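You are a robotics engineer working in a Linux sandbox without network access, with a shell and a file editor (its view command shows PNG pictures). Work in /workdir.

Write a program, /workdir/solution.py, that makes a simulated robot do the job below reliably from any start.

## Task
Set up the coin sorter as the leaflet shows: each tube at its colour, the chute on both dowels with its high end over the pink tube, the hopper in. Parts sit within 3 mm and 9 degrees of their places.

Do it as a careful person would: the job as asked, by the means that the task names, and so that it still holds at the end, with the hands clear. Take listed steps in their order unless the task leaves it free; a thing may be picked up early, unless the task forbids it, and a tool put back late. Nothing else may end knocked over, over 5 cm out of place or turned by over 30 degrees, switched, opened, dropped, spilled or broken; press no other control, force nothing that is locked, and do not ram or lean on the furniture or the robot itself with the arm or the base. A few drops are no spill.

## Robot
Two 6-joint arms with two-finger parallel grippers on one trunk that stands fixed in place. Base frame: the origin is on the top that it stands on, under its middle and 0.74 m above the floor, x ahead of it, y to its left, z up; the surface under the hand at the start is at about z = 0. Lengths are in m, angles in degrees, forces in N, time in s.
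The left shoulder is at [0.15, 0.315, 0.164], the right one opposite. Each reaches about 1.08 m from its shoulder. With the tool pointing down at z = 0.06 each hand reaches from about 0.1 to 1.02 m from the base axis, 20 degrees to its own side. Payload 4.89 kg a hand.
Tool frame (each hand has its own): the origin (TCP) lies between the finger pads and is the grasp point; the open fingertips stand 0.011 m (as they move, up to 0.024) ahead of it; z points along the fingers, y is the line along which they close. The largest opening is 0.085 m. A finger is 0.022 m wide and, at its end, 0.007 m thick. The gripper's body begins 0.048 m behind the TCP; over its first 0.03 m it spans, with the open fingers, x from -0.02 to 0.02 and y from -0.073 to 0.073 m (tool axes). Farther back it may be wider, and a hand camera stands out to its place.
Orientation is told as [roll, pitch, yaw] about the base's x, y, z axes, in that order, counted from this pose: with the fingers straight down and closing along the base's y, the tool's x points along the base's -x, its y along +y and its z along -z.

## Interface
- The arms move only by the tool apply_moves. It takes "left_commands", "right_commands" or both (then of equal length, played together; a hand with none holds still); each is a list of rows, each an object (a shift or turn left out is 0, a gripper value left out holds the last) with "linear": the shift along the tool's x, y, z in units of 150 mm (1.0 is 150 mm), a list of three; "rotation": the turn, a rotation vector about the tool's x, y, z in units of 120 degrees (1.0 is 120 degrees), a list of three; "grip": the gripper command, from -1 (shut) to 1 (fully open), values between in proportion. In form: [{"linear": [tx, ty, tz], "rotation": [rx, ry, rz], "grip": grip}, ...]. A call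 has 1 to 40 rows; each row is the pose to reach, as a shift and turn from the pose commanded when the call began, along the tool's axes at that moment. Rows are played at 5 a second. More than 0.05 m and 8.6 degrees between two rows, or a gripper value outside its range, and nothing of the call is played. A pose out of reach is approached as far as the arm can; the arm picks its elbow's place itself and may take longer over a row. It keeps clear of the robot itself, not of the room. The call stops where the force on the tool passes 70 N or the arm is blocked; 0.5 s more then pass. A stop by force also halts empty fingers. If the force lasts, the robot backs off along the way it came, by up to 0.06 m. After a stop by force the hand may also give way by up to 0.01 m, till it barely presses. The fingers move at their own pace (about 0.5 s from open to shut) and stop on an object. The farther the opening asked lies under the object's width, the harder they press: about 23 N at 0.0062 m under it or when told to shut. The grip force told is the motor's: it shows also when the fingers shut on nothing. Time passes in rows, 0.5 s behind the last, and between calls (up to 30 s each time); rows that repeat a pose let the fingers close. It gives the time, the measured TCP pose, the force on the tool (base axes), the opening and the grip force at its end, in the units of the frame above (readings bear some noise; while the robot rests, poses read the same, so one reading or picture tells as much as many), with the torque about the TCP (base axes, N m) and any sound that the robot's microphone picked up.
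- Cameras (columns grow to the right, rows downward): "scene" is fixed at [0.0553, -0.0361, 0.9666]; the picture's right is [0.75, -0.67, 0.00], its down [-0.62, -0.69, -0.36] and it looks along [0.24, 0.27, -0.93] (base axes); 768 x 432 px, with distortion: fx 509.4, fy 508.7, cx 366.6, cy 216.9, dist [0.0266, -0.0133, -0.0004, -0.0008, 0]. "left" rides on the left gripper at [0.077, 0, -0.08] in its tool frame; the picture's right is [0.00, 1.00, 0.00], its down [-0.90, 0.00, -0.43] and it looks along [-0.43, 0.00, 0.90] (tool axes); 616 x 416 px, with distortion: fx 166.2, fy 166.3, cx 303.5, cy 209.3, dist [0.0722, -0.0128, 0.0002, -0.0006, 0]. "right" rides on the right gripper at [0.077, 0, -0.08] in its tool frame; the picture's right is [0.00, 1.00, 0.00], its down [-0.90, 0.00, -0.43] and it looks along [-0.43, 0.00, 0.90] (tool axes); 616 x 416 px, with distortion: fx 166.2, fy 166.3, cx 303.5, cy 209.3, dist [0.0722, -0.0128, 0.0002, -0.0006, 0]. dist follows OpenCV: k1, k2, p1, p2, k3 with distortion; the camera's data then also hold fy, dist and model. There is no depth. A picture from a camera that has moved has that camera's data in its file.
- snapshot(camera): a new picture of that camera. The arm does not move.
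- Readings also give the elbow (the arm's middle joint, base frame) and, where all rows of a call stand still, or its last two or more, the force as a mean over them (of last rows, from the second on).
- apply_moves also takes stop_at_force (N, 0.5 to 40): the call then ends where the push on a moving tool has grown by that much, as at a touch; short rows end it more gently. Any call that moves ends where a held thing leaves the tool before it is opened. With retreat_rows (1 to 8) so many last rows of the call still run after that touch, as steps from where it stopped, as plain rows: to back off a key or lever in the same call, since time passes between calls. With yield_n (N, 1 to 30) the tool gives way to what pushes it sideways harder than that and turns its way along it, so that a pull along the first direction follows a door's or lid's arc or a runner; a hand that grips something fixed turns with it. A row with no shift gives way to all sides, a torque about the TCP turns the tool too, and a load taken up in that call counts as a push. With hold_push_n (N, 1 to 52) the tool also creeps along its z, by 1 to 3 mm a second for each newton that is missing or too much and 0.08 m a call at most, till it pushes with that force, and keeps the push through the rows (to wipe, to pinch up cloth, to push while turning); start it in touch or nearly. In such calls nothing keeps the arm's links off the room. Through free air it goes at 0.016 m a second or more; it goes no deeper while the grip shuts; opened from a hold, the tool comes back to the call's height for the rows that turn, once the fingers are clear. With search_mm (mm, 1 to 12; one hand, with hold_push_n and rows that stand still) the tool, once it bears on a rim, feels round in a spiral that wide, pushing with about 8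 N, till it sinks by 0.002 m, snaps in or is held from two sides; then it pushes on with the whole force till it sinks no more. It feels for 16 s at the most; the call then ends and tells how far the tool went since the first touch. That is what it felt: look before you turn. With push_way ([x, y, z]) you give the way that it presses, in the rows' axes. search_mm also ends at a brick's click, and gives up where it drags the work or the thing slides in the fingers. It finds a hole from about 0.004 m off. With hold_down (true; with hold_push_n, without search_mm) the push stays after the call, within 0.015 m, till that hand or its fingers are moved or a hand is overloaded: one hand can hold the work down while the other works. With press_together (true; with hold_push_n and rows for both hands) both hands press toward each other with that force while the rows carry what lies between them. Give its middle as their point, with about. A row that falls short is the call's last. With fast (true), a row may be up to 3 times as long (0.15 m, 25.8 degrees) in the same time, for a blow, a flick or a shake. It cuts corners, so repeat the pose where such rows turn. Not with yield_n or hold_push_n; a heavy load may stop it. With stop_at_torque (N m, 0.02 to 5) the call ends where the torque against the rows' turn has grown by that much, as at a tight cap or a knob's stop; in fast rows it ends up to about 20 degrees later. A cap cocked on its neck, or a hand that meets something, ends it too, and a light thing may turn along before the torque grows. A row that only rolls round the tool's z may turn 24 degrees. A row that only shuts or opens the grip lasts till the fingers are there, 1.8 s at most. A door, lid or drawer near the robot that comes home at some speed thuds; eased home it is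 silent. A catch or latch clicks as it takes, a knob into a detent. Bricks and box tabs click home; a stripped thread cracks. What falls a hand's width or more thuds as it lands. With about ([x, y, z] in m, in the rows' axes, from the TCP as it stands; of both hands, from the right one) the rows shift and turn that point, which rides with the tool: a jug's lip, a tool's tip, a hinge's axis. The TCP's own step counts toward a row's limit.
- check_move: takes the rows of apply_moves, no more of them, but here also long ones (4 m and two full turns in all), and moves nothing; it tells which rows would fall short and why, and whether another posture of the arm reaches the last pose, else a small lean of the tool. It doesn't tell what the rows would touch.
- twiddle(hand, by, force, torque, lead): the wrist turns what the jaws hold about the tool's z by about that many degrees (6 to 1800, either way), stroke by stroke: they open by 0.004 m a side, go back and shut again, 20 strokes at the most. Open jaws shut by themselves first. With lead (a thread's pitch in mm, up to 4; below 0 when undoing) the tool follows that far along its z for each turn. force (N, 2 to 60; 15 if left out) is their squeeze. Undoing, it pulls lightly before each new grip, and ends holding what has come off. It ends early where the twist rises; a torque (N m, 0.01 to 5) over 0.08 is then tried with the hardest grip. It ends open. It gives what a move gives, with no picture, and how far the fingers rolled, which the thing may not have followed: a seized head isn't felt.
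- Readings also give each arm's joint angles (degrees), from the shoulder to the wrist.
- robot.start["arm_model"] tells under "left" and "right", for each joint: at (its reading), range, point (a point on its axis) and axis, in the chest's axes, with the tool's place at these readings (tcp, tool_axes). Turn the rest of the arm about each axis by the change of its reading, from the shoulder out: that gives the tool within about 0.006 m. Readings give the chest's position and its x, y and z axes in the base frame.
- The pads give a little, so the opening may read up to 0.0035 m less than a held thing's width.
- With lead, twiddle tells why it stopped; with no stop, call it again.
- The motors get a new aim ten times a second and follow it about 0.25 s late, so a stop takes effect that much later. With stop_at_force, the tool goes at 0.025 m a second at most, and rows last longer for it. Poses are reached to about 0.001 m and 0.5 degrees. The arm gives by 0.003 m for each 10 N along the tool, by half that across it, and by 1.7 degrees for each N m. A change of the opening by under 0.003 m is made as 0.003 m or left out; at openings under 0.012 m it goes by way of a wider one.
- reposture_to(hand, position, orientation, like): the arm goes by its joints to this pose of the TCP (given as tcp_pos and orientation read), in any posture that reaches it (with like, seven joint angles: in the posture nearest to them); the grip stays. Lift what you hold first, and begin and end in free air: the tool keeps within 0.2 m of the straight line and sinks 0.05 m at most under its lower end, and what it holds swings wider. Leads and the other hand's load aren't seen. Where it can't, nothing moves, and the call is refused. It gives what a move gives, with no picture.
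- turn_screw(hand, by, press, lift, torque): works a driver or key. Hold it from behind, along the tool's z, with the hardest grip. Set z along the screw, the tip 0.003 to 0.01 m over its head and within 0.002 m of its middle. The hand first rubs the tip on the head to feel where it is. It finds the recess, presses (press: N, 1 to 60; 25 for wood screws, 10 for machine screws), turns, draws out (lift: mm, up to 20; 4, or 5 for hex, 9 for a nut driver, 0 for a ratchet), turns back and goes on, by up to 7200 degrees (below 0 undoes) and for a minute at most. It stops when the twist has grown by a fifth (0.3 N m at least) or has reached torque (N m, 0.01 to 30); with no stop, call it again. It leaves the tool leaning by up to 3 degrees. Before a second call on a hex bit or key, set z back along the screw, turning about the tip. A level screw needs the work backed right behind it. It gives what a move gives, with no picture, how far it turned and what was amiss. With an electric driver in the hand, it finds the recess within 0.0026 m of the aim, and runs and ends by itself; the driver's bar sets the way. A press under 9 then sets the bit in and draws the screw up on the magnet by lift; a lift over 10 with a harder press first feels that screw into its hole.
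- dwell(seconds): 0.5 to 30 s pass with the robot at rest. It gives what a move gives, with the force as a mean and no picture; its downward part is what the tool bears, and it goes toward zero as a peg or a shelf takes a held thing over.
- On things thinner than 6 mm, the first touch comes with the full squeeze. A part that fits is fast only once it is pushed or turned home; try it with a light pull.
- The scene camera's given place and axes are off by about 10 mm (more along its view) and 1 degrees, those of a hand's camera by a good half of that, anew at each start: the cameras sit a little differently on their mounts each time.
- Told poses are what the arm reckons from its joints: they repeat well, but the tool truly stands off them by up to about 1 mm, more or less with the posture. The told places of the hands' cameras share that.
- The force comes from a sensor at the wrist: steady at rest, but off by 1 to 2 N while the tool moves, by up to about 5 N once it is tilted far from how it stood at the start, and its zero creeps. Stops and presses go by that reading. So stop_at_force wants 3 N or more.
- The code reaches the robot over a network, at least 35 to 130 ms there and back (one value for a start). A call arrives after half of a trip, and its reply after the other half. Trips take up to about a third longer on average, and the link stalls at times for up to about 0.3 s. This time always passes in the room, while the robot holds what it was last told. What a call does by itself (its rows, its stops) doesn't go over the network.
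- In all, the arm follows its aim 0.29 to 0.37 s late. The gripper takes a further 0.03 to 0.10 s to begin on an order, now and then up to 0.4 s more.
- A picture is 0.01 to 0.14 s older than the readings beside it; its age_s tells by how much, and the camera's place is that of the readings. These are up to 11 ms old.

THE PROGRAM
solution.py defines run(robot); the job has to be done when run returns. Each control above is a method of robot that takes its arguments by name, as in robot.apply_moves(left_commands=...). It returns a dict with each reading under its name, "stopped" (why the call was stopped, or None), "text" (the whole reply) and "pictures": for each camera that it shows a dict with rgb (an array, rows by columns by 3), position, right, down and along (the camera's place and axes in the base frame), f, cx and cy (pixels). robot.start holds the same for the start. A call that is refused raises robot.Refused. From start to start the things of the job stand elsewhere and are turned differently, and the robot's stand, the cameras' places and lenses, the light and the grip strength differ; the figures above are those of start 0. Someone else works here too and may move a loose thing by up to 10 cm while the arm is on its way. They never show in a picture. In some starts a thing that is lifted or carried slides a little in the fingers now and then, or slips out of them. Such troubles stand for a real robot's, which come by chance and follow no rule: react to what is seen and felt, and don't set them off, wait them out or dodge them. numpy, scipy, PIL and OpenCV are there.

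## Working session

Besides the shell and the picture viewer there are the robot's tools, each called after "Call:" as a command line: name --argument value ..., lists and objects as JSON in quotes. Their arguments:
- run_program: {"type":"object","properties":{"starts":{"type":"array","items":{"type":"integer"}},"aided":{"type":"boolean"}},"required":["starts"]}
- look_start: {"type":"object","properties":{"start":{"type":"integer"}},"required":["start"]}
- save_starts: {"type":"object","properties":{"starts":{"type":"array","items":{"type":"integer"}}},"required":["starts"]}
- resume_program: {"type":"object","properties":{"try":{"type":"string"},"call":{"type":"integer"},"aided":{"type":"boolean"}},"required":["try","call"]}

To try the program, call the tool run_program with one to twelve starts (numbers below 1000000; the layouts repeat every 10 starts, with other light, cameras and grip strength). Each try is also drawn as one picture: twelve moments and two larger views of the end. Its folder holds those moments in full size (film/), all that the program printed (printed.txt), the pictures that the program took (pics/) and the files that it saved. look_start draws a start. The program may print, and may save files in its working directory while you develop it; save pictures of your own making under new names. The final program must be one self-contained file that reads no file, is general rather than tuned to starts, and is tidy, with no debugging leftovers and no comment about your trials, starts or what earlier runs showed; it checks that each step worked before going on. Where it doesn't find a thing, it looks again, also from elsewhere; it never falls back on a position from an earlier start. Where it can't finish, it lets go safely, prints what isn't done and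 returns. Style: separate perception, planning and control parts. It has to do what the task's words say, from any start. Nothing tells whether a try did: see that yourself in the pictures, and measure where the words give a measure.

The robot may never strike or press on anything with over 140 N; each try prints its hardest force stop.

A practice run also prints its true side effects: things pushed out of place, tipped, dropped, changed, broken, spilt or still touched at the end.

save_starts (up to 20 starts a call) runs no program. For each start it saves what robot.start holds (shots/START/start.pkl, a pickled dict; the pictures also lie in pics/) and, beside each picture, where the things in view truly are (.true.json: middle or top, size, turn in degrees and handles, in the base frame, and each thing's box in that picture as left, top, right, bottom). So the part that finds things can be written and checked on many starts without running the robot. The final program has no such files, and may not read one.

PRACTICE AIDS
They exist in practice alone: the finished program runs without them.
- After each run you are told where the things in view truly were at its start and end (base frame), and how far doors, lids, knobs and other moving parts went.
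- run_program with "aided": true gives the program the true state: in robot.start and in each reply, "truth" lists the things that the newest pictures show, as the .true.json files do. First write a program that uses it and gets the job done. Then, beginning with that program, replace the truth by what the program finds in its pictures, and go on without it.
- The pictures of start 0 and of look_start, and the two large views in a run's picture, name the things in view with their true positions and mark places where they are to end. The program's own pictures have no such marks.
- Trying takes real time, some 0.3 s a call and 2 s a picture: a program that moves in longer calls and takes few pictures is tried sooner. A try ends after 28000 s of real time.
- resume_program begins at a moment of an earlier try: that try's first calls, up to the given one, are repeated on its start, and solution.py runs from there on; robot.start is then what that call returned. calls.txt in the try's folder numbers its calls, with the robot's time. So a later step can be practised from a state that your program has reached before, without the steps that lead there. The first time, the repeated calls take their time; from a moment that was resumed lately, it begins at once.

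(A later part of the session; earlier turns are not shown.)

```bash
cd /workdir; cat src/d_planning.py
```

```text
# ======================================================================================
# Planning
# ======================================================================================

HOVER = 0.065
SURVEY_HEIGHT = 0.30
ROOMY = 0.03
TABLE = Solid.box((-0.3, 1.2), both(1.2), (-0.05, 0))
MAST = [Solid.rod((0, 0, 0), (0, 0, 0.07), 0.058), Solid.box((-0.13, 0.078), both(0.03), (0.06, 0.105)),
        Solid.rod((-0.015, 0, 0.1), (-0.155, 0, 0.8), 0.028)]

# The room's walls are not looked for: the arms stay this side of the work's far edge and of their own feet.
FENCE = [Solid.box((0.68, 1.2), both(1.2), (0, 1.2)), Solid.box(both(1.2), (-1.2, -0.57), (0, 1.2))]

Load = namedtuple("Load", "shape pose width")
Transfer = namedtuple("Transfer", "cost arm load pick place to_seat")


class Arm:
    """Kinematics of one arm in its elbow-up posture.

    The joints are: heading, shoulder, elbow, wrist pitch, wrist swing and tool roll.
    """

    UPPER, FORE, WRIST, OFFSET, HAND = 0.425, 0.392, 0.100, 0.134, 0.242
    LOW, HIGH = np.array([[-168, -92, 14, -62, 25, -173], [168, 109, 158, 269, 155, 173]])
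    GIRTHS = np.array([0.065, 0.052, 0.058, 0.04, 0.045, 0.045, 0.045])
    BEADS = (3, 9, 3, 9, 3, 3, 3)

    def __init__(self, side, shoulder):
        self.side, self.shoulder = side, np.asarray(shoulder, float)
        self.sign = 1 if side == "right" else -1
        self.foot = Solid.rod(self.shoulder * (1, 1, 0), self.shoulder + 0.05 * UP, 0.075)
        self.radii = np.repeat(self.GIRTHS, self.BEADS)
        self.parked = np.array([6, -10, 80, 70, 90, 0.0] if side == "right" else [165, -12, 60, 48, 90, 90.0])

    def plane(self, heading):
        forward = carry(turn(UP, heading), AHEAD[None])[:, 0]
        return forward, self.sign * np.cross(UP, forward)

    def solve(self, poses):
        """Joint angles for tool poses; rows of NaN where a pose is out of reach."""
        x, z = poses[:, :3, 0], poses[:, :3, 2]
        wrist = place_of(poses) - self.HAND * z - self.shoulder
        aside = np.arcsin(np.minimum(self.OFFSET / length(wrist[:, :2]), 1))
        heading = wrap(bearing(wrist) - self.sign * np.degrees(aside))
        forward, lateral = self.plane(heading)
        slope = np.arctan2(-dot(z, forward), -z[:, 2]) + np.pi / 2
        link = np.sin(slope)[:, None] * forward + np.cos(slope)[:, None] * UP
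        out, high = dot(wrist - self.WRIST * link, forward), (wrist - self.WRIST * link)[:, 2]
        cosine = (out ** 2 + high ** 2 - self.UPPER ** 2 - self.FORE ** 2) / (2 * self.UPPER * self.FORE)
        elbow = np.arccos(np.clip(cosine, -1, 1))
        lift = np.arctan2(out, high) - np.arctan2(self.FORE * np.sin(elbow), self.UPPER + self.FORE * np.cos(elbow))
        roll = np.arctan2(dot(np.cross(x, link), z), -dot(link, x))
        joints = np.c_[heading, np.degrees([lift, elbow, lift + elbow + np.pi / 2 - slope]).T,
                       angle_between(z, lateral), np.degrees(roll)]
        joints[np.any((joints < self.LOW) | (joints > self.HIGH), 1) | (aside > 1.2)] = np.nan
        return joints

    def chain(self, joints):
        """The corner points of the arm and the tool's pose for rows of joint angles."""
        forward, lateral = self.plane(joints[:, 0])
        lift, elbow, pitch, sway, roll = np.radians(joints[:, 1:].T)[..., None]

        def leaning(angle):
            return np.sin(angle) * forward + np.cos(angle) * UP

        link = leaning(lift + elbow - pitch + np.pi / 2)
        z = np.cos(sway) * lateral + np.sin(sway) * leaning(lift + elbow - pitch + np.pi)
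        x = -np.cos(roll) * link - np.sin(roll) * np.cross(z, link)
        aside = self.OFFSET * lateral
        steps = [self.shoulder + 0 * z, aside, self.UPPER * leaning(lift), -aside, self.FORE * leaning(lift + elbow),
                 aside, self.WRIST * link, 0.06 * z]
        corners = np.cumsum(np.stack(steps, 1), 1)
        return corners, frame(np.stack([x, np.cross(z, x), z], -1), corners[:, 6] + self.HAND * z)

    def solids(self, joints):
        corners, tool = self.chain(joints[None])
        links = [Solid.rod(a - radius * unit(b - a), b + radius * unit(b - a), radius)
                 for a, b, radius in zip(corners[0], corners[0, 1:], self.GIRTHS)]
        return [self.foot] + links, tool[0]

    def clearance(self, joints, points, obstacles):
        """The least room, up to ROOMY, that the arm and points on its tool have on a way."""
        if np.isnan(joints).any():
            return -np.inf
        corners, tool = self.chain(joints)
        beads = np.concatenate([np.linspace(corners[:, i], corners[:, i + 1], count + 1, axis=1)[:, 1:]
                                for i, count in enumerate(self.BEADS)], 1)
        hand = carry(tool, points)
        own = length(hand[:, ::12, None] - beads[:, None, :9]) - self.radii[:9]
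        room = min(ROOMY, own.min() - 0.01, self.foot.distance(hand[:, ::3]).min())
        for cloud, radii in ((hand.reshape(-1, 3), 0.0), (beads.reshape(-1, 3), np.tile(self.radii, len(joints)))):
            radii = np.broadcast_to(radii, len(cloud))
            x, y, z = cloud.T.copy()
            for solid in obstacles:
                low, high = solid.corners.min(0) - room - radii.max(), solid.corners.max(0) + room + radii.max()
                near = (z < high[2]) & (x > low[0]) & (x < high[0]) & (y > low[1]) & (y < high[1])
                if near.any():
                    room = min(room, (solid.distance(cloud[near]) - radii[near]).min())
                if room < 0:
                    return room
        return room


def raised(pose, height):
    return shift(z=height) @ pose


def opening_for(width):
    return round(width + 0.016, 3)


class Planner:
    """Finds ways and grasps for one arm at a time, the other one being parked."""

    def __init__(self, scene, arms):
        self.scene, self.arms = scene, arms
        self.random = np.random.default_rng(1)
        self.fixed = {}
        for arm, other in (arms, arms[::-1]):
            links, tool = other.solids(other.parked)
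            self.fixed[arm] = [Solid.rod((0, 0, 0.02), (0, 0, -0.2), 0.09).at(tool)] + links + MAST + FENCE

    def obstacles(self, arm, *left_out):
        return self.fixed[arm] + self.scene.solids(*left_out) + self.scene.clutter

    def routes(self, arm, start, goal, opening, load=None, floor=0.0):
        """Free ways between two tool poses, as lists of poses: up, across and down, lowest first."""
        points = gripper_skin(round(opening, 3))
        if load:
            points = np.vstack([points, carry(load.pose, load.shape.skin)])
        obstacles = self.obstacles(arm, load.shape if load else None) + [TABLE]
        pitch = 0.028 if load else 0.042
        ends = [arm.clearance(arm.solve(pose[None]), points, obstacles) for pose in (start, goal)]
        if ends[1] < 0 or np.isinf(ends[0]):
            return
        lowest = max(floor, min(start[2, 3], goal[2, 3]))
        for margin, rise in product((0.02, 0.006), (0, 0.025, 0.05, 0.08, 0.12, 0.17, 0.23, 0.3)):
            first, last = (self.highest(arm, pose, lowest + rise) for pose in (start, goal))
            knots = arm.solve(np.array([first, last]))
            legs = [(straight(start, first, 0.015), ends[0]), (straight(last, goal, 0.015), ends[1])]
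            if any(arm.clearance(arm.solve(leg), points, obstacles) < min(0.008, room) - 0.002 for leg, room in legs):
                continue
            room = min(margin, *(arm.clearance(knot[None], points, obstacles) for knot in knots))
            if room < min(margin, *ends):
                continue
            for vias in self.detours(arm, knots):
                joints = np.vstack([self.sweep(arm, a, b, pitch) for a, b in zip(vias, vias[1:])])
                if all(arm.clearance(joints[::every], points, obstacles) >= room - 0.002 for every in (4, 1)):
                    yield np.concatenate([straight(start, first, pitch), [first], arm.chain(joints)[1], [last],
                                          straight(last, goal, pitch)])

    @staticmethod
    def highest(arm, pose, height):
        """The pose raised to the height, or as far toward it as the arm reaches."""
        poses = raised(pose, np.linspace(0, max(height - pose[2, 3], 0), 12))
        return poses[max(np.cumprod(~np.isnan(arm.solve(poses)[:, 0])).sum() - 1, 0)]

    def detours(self, arm, knots):
        """The direct way, then ways that do most of their turning over some place near it."""
        yield knots
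        tools = arm.chain(knots)[1]
        for _ in range(10):
            share = self.random.uniform(0.1, 0.9)
            place = place_of(tools[0] * (1 - share) + tools[1] * share) + self.random.normal(0, 0.07, 3)
            place[2] = self.random.uniform(*sorted(tools[:, 2, 3]))
            vias = np.repeat(arm.solve((shift(*place) @ TOOL_DOWN)[None]), 2, 0)
            vias[:, 5] = knots[:, 5] + self.random.uniform(0, 0.5, 2) * (knots[::-1, 5] - knots[:, 5])
            if not np.isnan(vias).any():
                yield np.vstack([knots[0], vias, knots[1]])

    @staticmethod
    def sweep(arm, a, b, pitch):
        """Evenly spaced joint angles after a, close enough together to be played as rows."""
        poses = arm.chain(np.linspace(a, b, 30))[1]
        shifts, turns = gap(poses[:-1], poses[1:])
        count = int(np.ceil(29 * max(shifts.max() / pitch, turns.max() / 7, np.abs(b - a).max() / 232, 0.01)))
        return np.linspace(a, b, count + 1)[1:]

    @staticmethod
    def best_stance(arm, poses, hold, max_tilt, obstacles, roll=None):
        """The cheapest tool pose for a grasp on the part at one of equivalent poses, with its cost.

        The first of the poses is preferred or, if a wrist roll is given, the one nearest to that.
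        """
        tools = poses @ hold.pose
        tilts = 180 - tilt_of(tools)
        joints = np.stack([arm.solve(raised(tools, height)) for height in np.linspace(0, HOVER, 4)], 1)
        allowed = (tilts < max_tilt) & (np.abs(tools[:, 2, 1]) < 0.3) & ~np.isnan(joints).any((1, 2))
        spins = wrap(np.arange(len(poses)) * 360 / len(poses)) if roll is None else joints[:, 0, 5] - roll
        costs = tilts / 12 + np.abs(spins) / 180
        costs += np.maximum(np.abs(joints[:, 0, 5]) - 150, 0) / 20 + np.maximum(joints[:, 0, 2] - 150, 0) / 8
        best = np.inf, None
        for i in sorted(np.flatnonzero(allowed), key=costs.__getitem__):
            if costs[i] >= best[0]:
                break
            room = arm.clearance(joints[i], gripper_skin(opening_for(hold.width)), obstacles)
            cost = costs[i] + 2 * (1 - room / ROOMY) ** 2 + 4 * max(1 - room / 0.008, 0)
            if room > 0.001 and cost < best[0] and TABLE.distance(carry(tools[i], gripper_skin(round(hold.width, 3)))).min() > 0:
                best = cost, tools[i]
        return best

    @staticmethod
    def equivalents(part, pose):
        """The poses that look the same as this one; among those of a lying part, y is level in two."""
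        if not part.is_round:
            return pose[None]
        if abs(pose[2, 2]) < 0.99:
            pose = part.facing(pose, place_of(pose) + UP)
        return pose @ turn(UP, np.arange(0, 360, 15))

    def transfers(self, part, source, target, arms, to_seat=True):
        """Ways to take the part at one pose and put it at another with one grasp, best first."""
        found, max_tilt = [], 32 if to_seat else 55
        sources, targets = self.equivalents(part, source), self.equivalents(part, target)
        for rank, arm in enumerate(arms):
            obstacles = self.obstacles(arm, part)
            for hold in part.grasps:
                cost, place = self.best_stance(arm, targets, hold, max_tilt, obstacles)
                if place is None:
                    continue
                roll = arm.solve(place[None])[0, 5]
                more, pick = self.best_stance(arm, sources, hold, 55, obstacles, roll)
                if pick is not None:
                    found.append(Transfer(cost + more + 1.5 * rank, arm, Load(part, invert(hold.pose), hold.width), pick, place, to_seat))
        return sorted(found, key=lambda transfer: transfer.cost)

    def can_descend(self, arm, load, pick):
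        joints = arm.solve(raised(pick, np.linspace(0, HOVER, 4)))
        return arm.clearance(joints, gripper_skin(opening_for(load.width)), self.obstacles(arm, load.shape)) > 0

    def free_places(self, part, rest, near):
        """Poses in which the part would rest on bare table with room round it, the nearest first."""
        spots, skin = self.scene.spots, part.skin[::7] - part.middle
        centred = shift(*-carry(rest, part.middle) * (1, 1, 0)) @ rest
        upright = tilt_of(rest) < 1
        poses = frame(position=spots)[:, None] @ turn(UP, np.arange(0, 1 if upright and part.is_round else 360, 45)) @ centred
        poses = poses.reshape(-1, 4, 4)
        poses = poses[np.argsort(length(place_of(poses) - near))]
        for solid in self.scene.solids(part) + self.scene.clutter + MAST + [arm.foot for arm in self.arms]:
            poses = poses[solid.distance(carry(poses, skin + part.middle)).min(1) > 0.03]
        ends = carry(poses, part.skin[[part.skin[:, 0].argmin(), part.skin[:, 0].argmax()]])
        return poses[np.all(length(ends[:, :, None, :2] - spots[:, :2]).min(2, initial=1) < 0.04, 1)]

    def resting_places(self, arm, load, tool):
        """Poses on bare table at which a held part can be put down."""
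        part, held = load.shape, tool @ load.pose
        obstacles, hold = self.obstacles(arm, part), Grasp(invert(load.pose), load.width)
        for rest in (np.eye(4), part.falls[0]):
            for pose in self.free_places(part, rest, place_of(held))[:60:2]:
                place = self.best_stance(arm, self.equivalents(part, pose), hold, 60, obstacles)[1]
                if place is not None:
                    yield place @ load.pose

    def moves(self, part, arms):
        """Transfers that bring the part to its seat, then such that set it down where it is easier to take."""
        source, seat = self.scene.poses[part], self.scene.seat(part)
        yield from self.transfers(part, source, seat, arms)
        between = place_of(source) + 0.3 * (place_of(seat) - place_of(source))
        for rest in (np.eye(4), part.falls[0]):
            for pose in self.free_places(part, rest, between)[:60:3]:
                relays = self.transfers(part, source, pose, arms, False)
                if relays and (tilt_of(rest) > 1 or self.transfers(part, pose, seat, arms)):
                    yield from relays[:2]


def viewpoint(place, height, heading, aside=0.0):
    """The upright tool pose whose camera looks along a heading at a place, from some way aside."""
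    return shift(place[0], place[1], height) @ turn(UP, heading) @ shift(0.07 - aside) @ TOOL_DOWN


def viewpoints(place, heights=(0.17, 0.24, 0.3), headings=(0, 90, -90, 180), aside=0.0):
    return [viewpoint(place, height, heading, aside) for height in heights for heading in headings]


def glances(place):
    """Two close, slanting views of a place, from different sides."""
    return [viewpoints(place, (0.13, 0.18, 0.25), headings, 0.09) for headings in ((0, 180, 30, -150), (90, -90, 120, -60))]


def side_views(base):
    """Two views of the base's long side, which show the tubes under the chute."""
    across = wrap(bearing(base[:, 1]) + np.array([0, 180]))
    across = across[np.argsort(np.abs(across))]
    return [[viewpoint(carry(base, x * AHEAD), height, heading, aside)
             for heading, aside, height in product(across, (0.16, 0.12, 0.2), (0.17, 0.26))] for x in both(0.06)]


def calibration_poses(base):
    """Views of the base from all sides; each comes with higher ones to fall back on."""
    stances = [(0.06, 0, 0, 0.14), (-0.06, 180, 0, 0.14), (0, 90, 0, 0.15), (0, -90, 0, 0.15), (0, 0, 30, 0.17), (0, 180, 30, 0.17)]
    return [[base @ shift(x, 0, z + rise) @ turn(UP, heading) @ turn(LEFT, -pitch) @ TOOL_DOWN for rise in (0, 0.04, 0.08)]
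            for x, heading, pitch, z in stances]
```

```bash
cd /workdir; cat src/e_control.py
```

```text
# ======================================================================================
# Control
# ======================================================================================

class Trouble(Exception):
    """A step did not work out; the job looks again and goes on from what it sees."""


class Missing(Trouble):
    """A thing has to be looked for; it was last known near `place`."""

    def __init__(self, shape, message, place):
        super().__init__(message)
        self.shape, self.place = shape, place


class Hand:
    """Moves one gripper and keeps track of its commanded pose, its readings and its load."""

    ROW_SHIFT, ROW_TURN, ROWS_PER_CALL = 0.15, 120.0, 22
    SQUEEZE = 0.009

    def __init__(self, robot, arm):
        self.robot, self.arm, self.side = robot, arm, arm.side
        picture = robot.start["pictures"][self.side]
        self.offset = place_of(told_pose(picture) @ invert(CAMERA_MOUNT)) - robot.start[f"{self.side}_tcp_pos"]
        self.camera = Camera()
        self.load = None
        self.read(robot.start)
        self.aim = self.pose

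    def read(self, reply):
        angles = reply[f"{self.side}_orientation"]
        rotation = Rotation.from_euler("xyz", angles, degrees=True).as_matrix()
        self.pose = frame(rotation, reply[f"{self.side}_tcp_pos"] + self.offset) @ TOOL_DOWN
        self.opening = reply[f"{self.side}_gripper_width"]
        self.force = np.array(reply[f"{self.side}_contact_force"])

    def rows(self, poses):
        steps = step_of(invert(self.aim) @ np.asarray(poses))
        for before, step in zip(steps, steps[1:]):
            if length(step[3:] - before[3:]) > 180:
                step[3:] -= 360 * unit(step[3:])
        return [{"linear": (step[:3] / self.ROW_SHIFT).tolist(), "rotation": (step[3:] / self.ROW_TURN).tolist()}
                for step in steps]

    def send(self, rows, **options):
        """Plays rows; tells whether they were stopped."""
        try:
            reply = self.robot.apply_moves(**{f"{self.side}_commands": rows}, **options)
        except self.robot.Refused as refusal:
            raise Trouble(f"the robot refused a move ({refusal})") from refusal
        self.read(reply)
        stopped = reply["stopped"] or ""
        if "measured one" in stopped:
            self.aim = self.pose
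        if self.load and ("left the tool" in stopped or self.is_empty(self.load.width)):
            part, self.load = self.load.shape, None
            raise Missing(part, f"the {part.name} slipped out of the fingers", place_of(self.pose))
        return stopped

    def is_empty(self, width):
        return self.opening < width - self.SQUEEZE + 0.002

    def can_follow(self, *legs):
        picks = [np.unique(np.linspace(0, len(leg) - 1, 40 // len(legs)).round().astype(int)) for leg in legs]
        sparse = np.concatenate([leg[chosen] for leg, chosen in zip(legs, picks)])
        try:
            return "fall short" not in self.robot.check_move(**{f"{self.side}_commands": self.rows(sparse)})["text"]
        except self.robot.Refused:
            return False

    def follow(self, poses):
        """Moves through free air and comes to rest at the last pose."""
        for part in np.array_split(poses, -(-len(poses) // self.ROWS_PER_CALL)):
            stopped = self.send(self.rows(np.concatenate([part, part[-1:], part[-1:]])))
            distance, angle = gap(part[-1], self.pose)
            if stopped or distance > 0.012 or angle > 4:
                self.aim = self.pose
                raise Trouble(f"the {self.side} hand did not get where it was sent")
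            trust = 1.0 if distance > 0.0012 or angle > 0.6 else 0.6
            self.aim = part[-1] @ motion(trust * step_of(invert(part[-1]) @ self.pose))

    def go(self, pose, pitch=0.02):
        self.follow(straight(self.aim, pose, pitch, 5))

    def feel(self, pose, force, pitch=0.0015):
        """Moves toward the pose till it touches something; tells whether it did."""
        start = self.aim
        poses = straight(start, pose, max(pitch, gap(start, pose)[0] / 36))
        stopped = self.send(self.rows(np.concatenate([poses, poses[-1:]])), stop_at_force=force)
        if "measured one" not in stopped:
            way = place_of(pose) - place_of(start)
            share = np.clip(dot(place_of(self.pose) - place_of(start), way) / dot(way, way), 0, 1) if stopped else 1
            self.aim = start @ motion(share * step_of(invert(start) @ pose))
        return bool(stopped)

    def search(self, radius, force):
        """Feels round for the hole under the load while pressing down."""
        self.send(self.rows([self.aim] * 3), hold_push_n=force, search_mm=1000 * radius,
                  push_way=(-self.aim[2, :3]).tolist())
        self.aim = self.pose

    def set_opening(self, opening):
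        self.send([{"grip": float(2 * opening / FULL_OPENING - 1)}])

    def grip(self, load, pose):
        """Closes on a part that was seen at a pose; the fingers bring it to their middle."""
        self.set_opening(load.width - self.SQUEEZE)
        self.send([{}])
        if self.is_empty(load.width) or self.opening > load.width + 0.003:
            self.set_opening(opening_for(load.width))
            raise Missing(load.shape, f"the fingers did not close on the {load.shape.name}", place_of(self.pose))
        offset = step_of(invert(self.pose) @ pose @ invert(load.pose))
        self.load = load._replace(pose=motion(offset * (1, 0, 1, 0, 1, 0)) @ load.pose)

    def release(self):
        width, self.load = self.load.width, None
        self.set_opening(opening_for(width))

    def rest(self, seconds):
        self.read(self.robot.dwell(seconds=seconds))

    def look(self, others=()):
        """A view from the hand's camera; `others` are solids that may hide things in it."""
        picture = self.robot.snapshot(camera=self.side)["pictures"][self.side]
        tool = told_pose(picture) @ invert(CAMERA_MOUNT)
        self.offset = self.offset + 0.2 * (place_of(tool) - place_of(self.pose))
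        self.pose = tool
        return View(picture, self.camera, self.opening, others)


class Rig:
    """Moves the working hand about the scene while the other one is parked."""

    def __init__(self, robot, scene):
        chest, model = np.array(robot.start["chest position"]), robot.start["arm_model"]
        arms = [Arm(side, chest + model[side]["point"][0]) for side in ("left", "right")]
        self.hand, self.idle = (Hand(robot, arm) for arm in arms)
        self.scene, self.planner = scene, Planner(scene, arms)

    @property
    def arms(self):
        return self.hand.arm, self.idle.arm

    def way_to(self, goal, *onward):
        """A free way to the pose which the robot can follow, and the onward legs after it; or None."""
        hand, floor = self.hand, 0.0 if BASE in self.scene.poses else SURVEY_HEIGHT
        ways = self.planner.routes(hand.arm, hand.aim, goal, hand.opening, hand.load, floor)
        return next((way for way in islice(ways, 4) if hand.can_follow(way, *onward)), None)

    def reach(self, goals):
        """Goes to the first of the poses that it can; tells whether there was one."""
        for goal in goals:
            way = self.way_to(goal)
            if way is not None:
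                self.hand.follow(way)
                return True
        return False

    def travel(self, goal):
        if not self.reach([goal]):
            raise Trouble(f"the {self.hand.side} hand has no free way")

    def park(self):
        self.travel(self.hand.arm.chain(self.hand.arm.parked[None])[1][0])

    def change_hands(self):
        self.park()
        self.hand, self.idle = self.idle, self.hand

    def look(self):
        arm = self.hand.arm
        joints = arm.solve(self.hand.pose[None])[0]
        own = [arm.foot] if np.isnan(joints).any() else arm.solids(joints)[0][:4]
        return self.hand.look(own + MAST + self.idle.arm.solids(self.idle.arm.parked)[0])

    def tour(self, stops):
        """A view from each stop that can be reached; a stop is a list of poses to choose from."""
        return [self.look() for goals in stops if self.reach(goals)]
```

```bash
cd /workdir; cat src/f_job.py
```

```text
# ======================================================================================
# The job
# ======================================================================================

class Scout:
    """Moves a hand's camera about to find the things and to check on them."""

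    def __init__(self, rig, tracker):
        self.rig, self.tracker, self.scene = rig, tracker, tracker.scene

    def find_base(self):
        """Looks over the table from a safe height, with one hand and then with the other."""
        for _ in range(3):
            self.rig.change_hands()
            across = (-0.03, 0.13, 0.29) if self.rig.hand.side == "right" else (0.65, 0.45, 0.2)
            views = self.rig.tour([viewpoint((x, y), SURVEY_HEIGHT, 0) for x in (0.24, 0.3)] for y in across)
            if views and self.tracker.find(BASE, views):
                self.tracker.find(LEAFLET, views)
                return views
        raise Trouble("the base is not to be seen")

    def calibrate(self):
        """Learns how the working hand's camera sits; gives the views that this took."""
        for _ in range(3):
            views = self.rig.tour(calibration_poses(self.scene.poses[BASE]))
            if len(views) >= 2 and self.tracker.calibrate(views):
                return views
            views = self.rig.tour([viewpoints(self.scene.middle(BASE), (0.24, SURVEY_HEIGHT))])
            if views:
                self.tracker.confirm(BASE, views)
        raise Trouble(f"the {self.rig.hand.side} camera gives no steady view of the base")

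    def use(self, arm):
        """Makes this arm the working one, with its camera ready."""
        if arm is not self.rig.hand.arm:
            self.rig.change_hands()
        if self.rig.hand.camera.cast is None:
            self.rig.tour([viewpoints(self.scene.middle(BASE), (SURVEY_HEIGHT,))])
        if not self.rig.hand.camera.is_calibrated:
            self.calibrate()

    def survey(self):
        views = self.find_base()
        views += self.calibrate()
        x, y, _ = self.scene.middle(BASE)
        views += self.rig.tour(viewpoints((x - back, y + aside), (0.2, SURVEY_HEIGHT))
                               for back, aside in ((0.05, 0.24), (0.2, 0.12), (0.2, -0.05), (0.12, -0.24)))
        for shape in (LEAFLET, HOLDER, CHUTE, HOPPER, *TUBES[::-1]):
            self.tracker.find(shape, views)
        self.scene.clutter = find_clutter(views, self.scene.solids())
        self.scene.spots = find_bare_spots(views, self.scene.solids())
        for part in set(SEATS) - set(self.scene.poses):
            self.scene.lose(part, (x - 0.15, y))

    def hunt(self, shape):
        """Looks for a thing from more and more places, the nearest first, with either hand."""
        near = self.scene.lost[shape]
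        places = grid(np.arange(0.1, 0.6, 0.17), np.arange(-0.3, 0.9, 0.17), 0)[:, :2]
        places = [near] + sorted(places, key=lambda place: length(place - near))
        for batch in (places[:5], places[5:]):
            for arm in self.rig.arms:
                self.use(arm)
                self.rig.hand.set_opening(FULL_OPENING)
                views = []
                for place in batch:
                    if self.rig.reach(viewpoints(place, aside=0.04)):
                        views = views[-1:] + [self.rig.look()]
                        self.tracker.watch(views[-1])
                        if self.tracker.find(shape, views, fallen=True) and self.inspect(shape):
                            return
        raise Missing(shape, f"the {shape.name} is not to be seen", near)

    def inspect(self, shape):
        """Makes out from close by how a thing that was found rests; tells whether it is really there."""
        place = self.scene.middle(shape)
        views = self.rig.tour(side_views(self.scene.poses[BASE]) if shape is BASE else glances(place))
        for view in views:
            self.tracker.watch(view, shape)
        if views and not self.tracker.find(shape, views, around(place, 0.05), fallen=True):
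            self.scene.lose(shape, place)
        elif views and shape in SEATS and length(place_of(self.scene.poses[shape] - self.scene.seat(shape))) < 0.02:
            if self.tracker.confirm(SEATS[shape].bearer, views) and self.tracker.sits(shape, views):
                self.scene.settle(shape)
        return shape not in self.scene.lost

    def review(self, parts):
        """Checks from the side and from above that parts still sit right."""
        self.rig.hand.set_opening(FULL_OPENING)
        stops = side_views(self.scene.poses[BASE])
        if HOPPER in parts:
            stops += [viewpoints(self.scene.middle(HOPPER), (0.27, 0.32), aside=0.06)]
        views = self.rig.tour(stops)
        if not views or not self.tracker.confirm(BASE, views):
            raise Missing(BASE, "the base is not where it was", self.scene.middle(BASE))
        for part in parts:
            if not self.tracker.sits(part, views):
                raise Missing(part, f"the {part.name} does not sit right", self.scene.middle(part))

    def check_load(self):
        hand = self.rig.hand
        view = self.rig.look()
        if hand.load:
            hand.load = self.tracker.held(hand.load, view)
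        return view

    def observe(self, shape):
        """Looks at a thing from where the hand is; gives the motion from where it was believed to be."""
        before, view, load = self.scene.poses[shape], self.check_load(), self.rig.hand.load
        if not self.tracker.confirm(shape, [view]):
            missing = BASE if shape in self.scene.seated else shape
            raise Missing(missing, f"the {shape.name} is not where it was", self.scene.middle(missing))
        self.tracker.watch(view, shape, load and load.shape)
        return shape.movement(before, self.scene.poses[shape])


class Job:
    """Takes each part to its seat in the leaflet's order, and mends what goes wrong on the way."""

    ROUNDS_PER_PART = 9

    def __init__(self, robot):
        self.scene = Scene()
        self.tracker = Tracker(self.scene)
        self.rig = Rig(robot, self.scene)
        self.planner, self.scout = self.rig.planner, Scout(self.rig, self.tracker)
        self.is_surveyed = self.is_checked = False

    @property
    def hand(self):
        return self.rig.hand

    def tool_for(self, pose, height=0.0):
        """The tool pose that has the held part at a height over a pose."""
        return raised(pose @ invert(self.hand.load.pose), height)

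    def approach(self, part):
        """Brings a hand over the part for the best transfer that the robot can follow through."""
        for transfer in islice(self.planner.moves(part, self.rig.arms), 14):
            _, arm, load, pick, place, _ = transfer
            over_pick, over_place = raised(pick, HOVER), raised(place, HOVER)
            carrying = next(self.planner.routes(arm, over_pick, over_place, load.width, load), None)
            if carrying is None:
                continue
            self.scout.use(arm)
            self.hand.set_opening(opening_for(load.width))
            way = self.rig.way_to(over_pick, np.array([pick, over_pick]), np.concatenate([carrying, [place]]))
            if way is not None:
                self.hand.follow(way)
                return transfer
        raise Missing(part, f"no hand can bring the {part.name} to its place", self.scene.middle(part))

    def pick(self, part):
        """Takes the part up; gives the transfer that its grasp was chosen for."""
        for _ in range(4):
            transfer = self.approach(part)
            pick = self.scout.observe(part) @ transfer.pick
            distance, angle = gap(pick, transfer.pick)
            if distance < 0.006 and angle < 8 and self.planner.can_descend(self.hand.arm, transfer.load, pick):
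                break
        else:
            raise Missing(part, f"the {part.name} does not stay where it is", self.scene.middle(part))
        self.hand.go(raised(pick, HOVER - 0.01))
        if self.hand.feel(pick, 5, 0.004):
            raise Missing(part, f"the fingers met something on their way to the {part.name}", place_of(pick))
        pick = self.scout.observe(part) @ pick
        distance, angle = gap(pick, self.hand.pose)
        if distance > 0.007 or angle > 10:
            raise Trouble(f"the {part.name} is not between the fingers")
        if distance > 0.0012:
            self.hand.go(pick)
        self.hand.grip(transfer.load, pick @ transfer.load.pose)
        self.hand.go(raised(self.hand.aim, HOVER), 0.01)
        self.scout.check_load()
        return transfer

    def let_go(self):
        self.scene.put(self.hand.load.shape, self.hand.pose @ self.hand.load.pose)
        self.hand.release()
        self.hand.go(raised(self.hand.aim, HOVER), 0.012)

    def set_down(self, pose):
        """Stands or lays the held part on the table."""
        part = self.hand.load.shape
        self.rig.travel(self.tool_for(pose, HOVER))
        self.scout.check_load()
        self.hand.go(self.tool_for(pose, 0.012), 0.012)
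        self.hand.feel(self.tool_for(pose, -0.008), 3.5, 0.001)
        self.let_go()
        self.scene.put(part, pose)
        self.scout.observe(part)

    def insert(self, pose):
        """Lines the held part up with its seat by sight and lowers it in by touch."""
        part = self.hand.load.shape
        bearer, _, depth, aside = SEATS[part]
        on_bearer = invert(self.scene.poses[bearer]) @ pose

        def tool_at(height, side=0.0):
            return self.tool_for(self.scene.poses[bearer] @ shift(y=side) @ on_bearer, height)

        def is_down():
            print(f"   height left {1000 * (self.hand.pose[2, 3] - tool_at(0)[2, 3]):.1f}")
            return self.hand.pose[2, 3] < tool_at(0.0035)[2, 3]

        def line_up():
            for _ in range(3):
                stands = sorted((tool_at(HOVER, side) for side in both(aside)), key=lambda tool: tool[0, 3])
                if not self.rig.reach(stands):
                    raise Trouble(f"there is no way to bring the {part.name} over its seat")
                if gap(self.scout.observe(bearer) @ self.hand.pose, self.hand.pose)[0] < 0.008:
                    break
            self.rig.travel(tool_at(HOVER))
            self.hand.go(tool_at(depth + 0.008), 0.012)
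            self.scout.check_load() if aside else self.scout.observe(bearer)
            self.hand.go(tool_at(depth + 0.004))

        def lower():
            for force in (4, 8):
                self.hand.feel(tool_at(-0.005), force)
                if is_down():
                    return True
            self.hand.search(0.004, 8)
            return is_down()

        for _ in range(3):
            line_up()
            if lower():
                break
            self.hand.go(raised(self.hand.aim, HOVER - depth), 0.008)
            self.scout.check_load()
        else:
            raise Trouble(f"the {part.name} does not go in")
        self.let_go()
        self.scene.settle(part)
        if not self.tracker.sits(part, [self.rig.look()]):
            self.scout.review([part])

    def put_away(self):
        """Frees the hand of its load: on bare table, or else gently on whatever is under it."""
        for pose in islice(self.planner.resting_places(self.hand.arm, self.hand.load, self.hand.pose), 10):
            if self.rig.way_to(self.tool_for(pose, HOVER), self.tool_for(pose)[None]) is not None:
                return self.set_down(pose)
        part = self.hand.load.shape
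        for _ in range(4):
            if self.hand.feel(raised(self.hand.aim, -0.07), 3.5):
                break
        self.let_go()
        self.scene.lose(part, place_of(self.hand.pose))

    def back_off(self):
        """After trouble: lets things come to rest, draws the hand up and empties it."""
        self.hand.rest(1.5)
        if self.hand.pose[2, 3] < 0.25:
            self.hand.go(raised(self.hand.aim, 0.04), 0.01)
        if self.hand.load:
            self.put_away()

    def work_on(self, part):
        """One round of work toward seating the part; with no part left, the last check."""
        if not self.is_surveyed:
            self.scout.survey()
            self.is_surveyed = True
        for shape in sorted(self.scene.lost, key=lambda shape: shape is not BASE):
            if shape in (BASE, part) or not self.rounds[shape]:
                self.scout.hunt(shape)
        if part is None:
            self.scout.review([CHUTE, HOPPER])
            self.is_checked = True
        elif part not in self.scene.seated:
            if part is CHUTE and not self.rounds[part]:
                self.scout.review(TUBES)
            transfer = self.pick(part)
            (self.insert if transfer.to_seat else self.set_down)(transfer.place @ transfer.load.pose)

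    def unfinished(self):
        return [part for part in SEATS if part not in self.scene.seated]

    def assemble(self):
        self.rounds, troubled = Counter(), False
        while not self.is_checked:
            part = next(iter(self.unfinished()), None)
            if self.rounds[part] >= self.ROUNDS_PER_PART:
                return
            print(part and part.name)
            try:
                if troubled:
                    self.back_off()
                troubled = False
                self.work_on(part)
            except Trouble as trouble:
                print(f"Trouble: {trouble}.")
                troubled = True
                if isinstance(trouble, Missing):
                    self.scene.lose(trouble.shape, trouble.place)
            self.rounds[part] += 1

    def finish(self):
        """Leaves the hands empty and clear, and tells how far the job got."""
        for action in ([] if self.is_checked else [self.back_off]) + [self.rig.park]:
            try:
                action()
            except Trouble as trouble:
                print(f"Trouble: {trouble}.")
        if self.is_checked:
            print("The coin sorter is set up.")
        else:
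            print("Not done: " + (", ".join(part.name for part in self.unfinished()) or "the last check") + ".")


def run(robot):
    job = Job(robot)
    job.assemble()
    job.finish()
```

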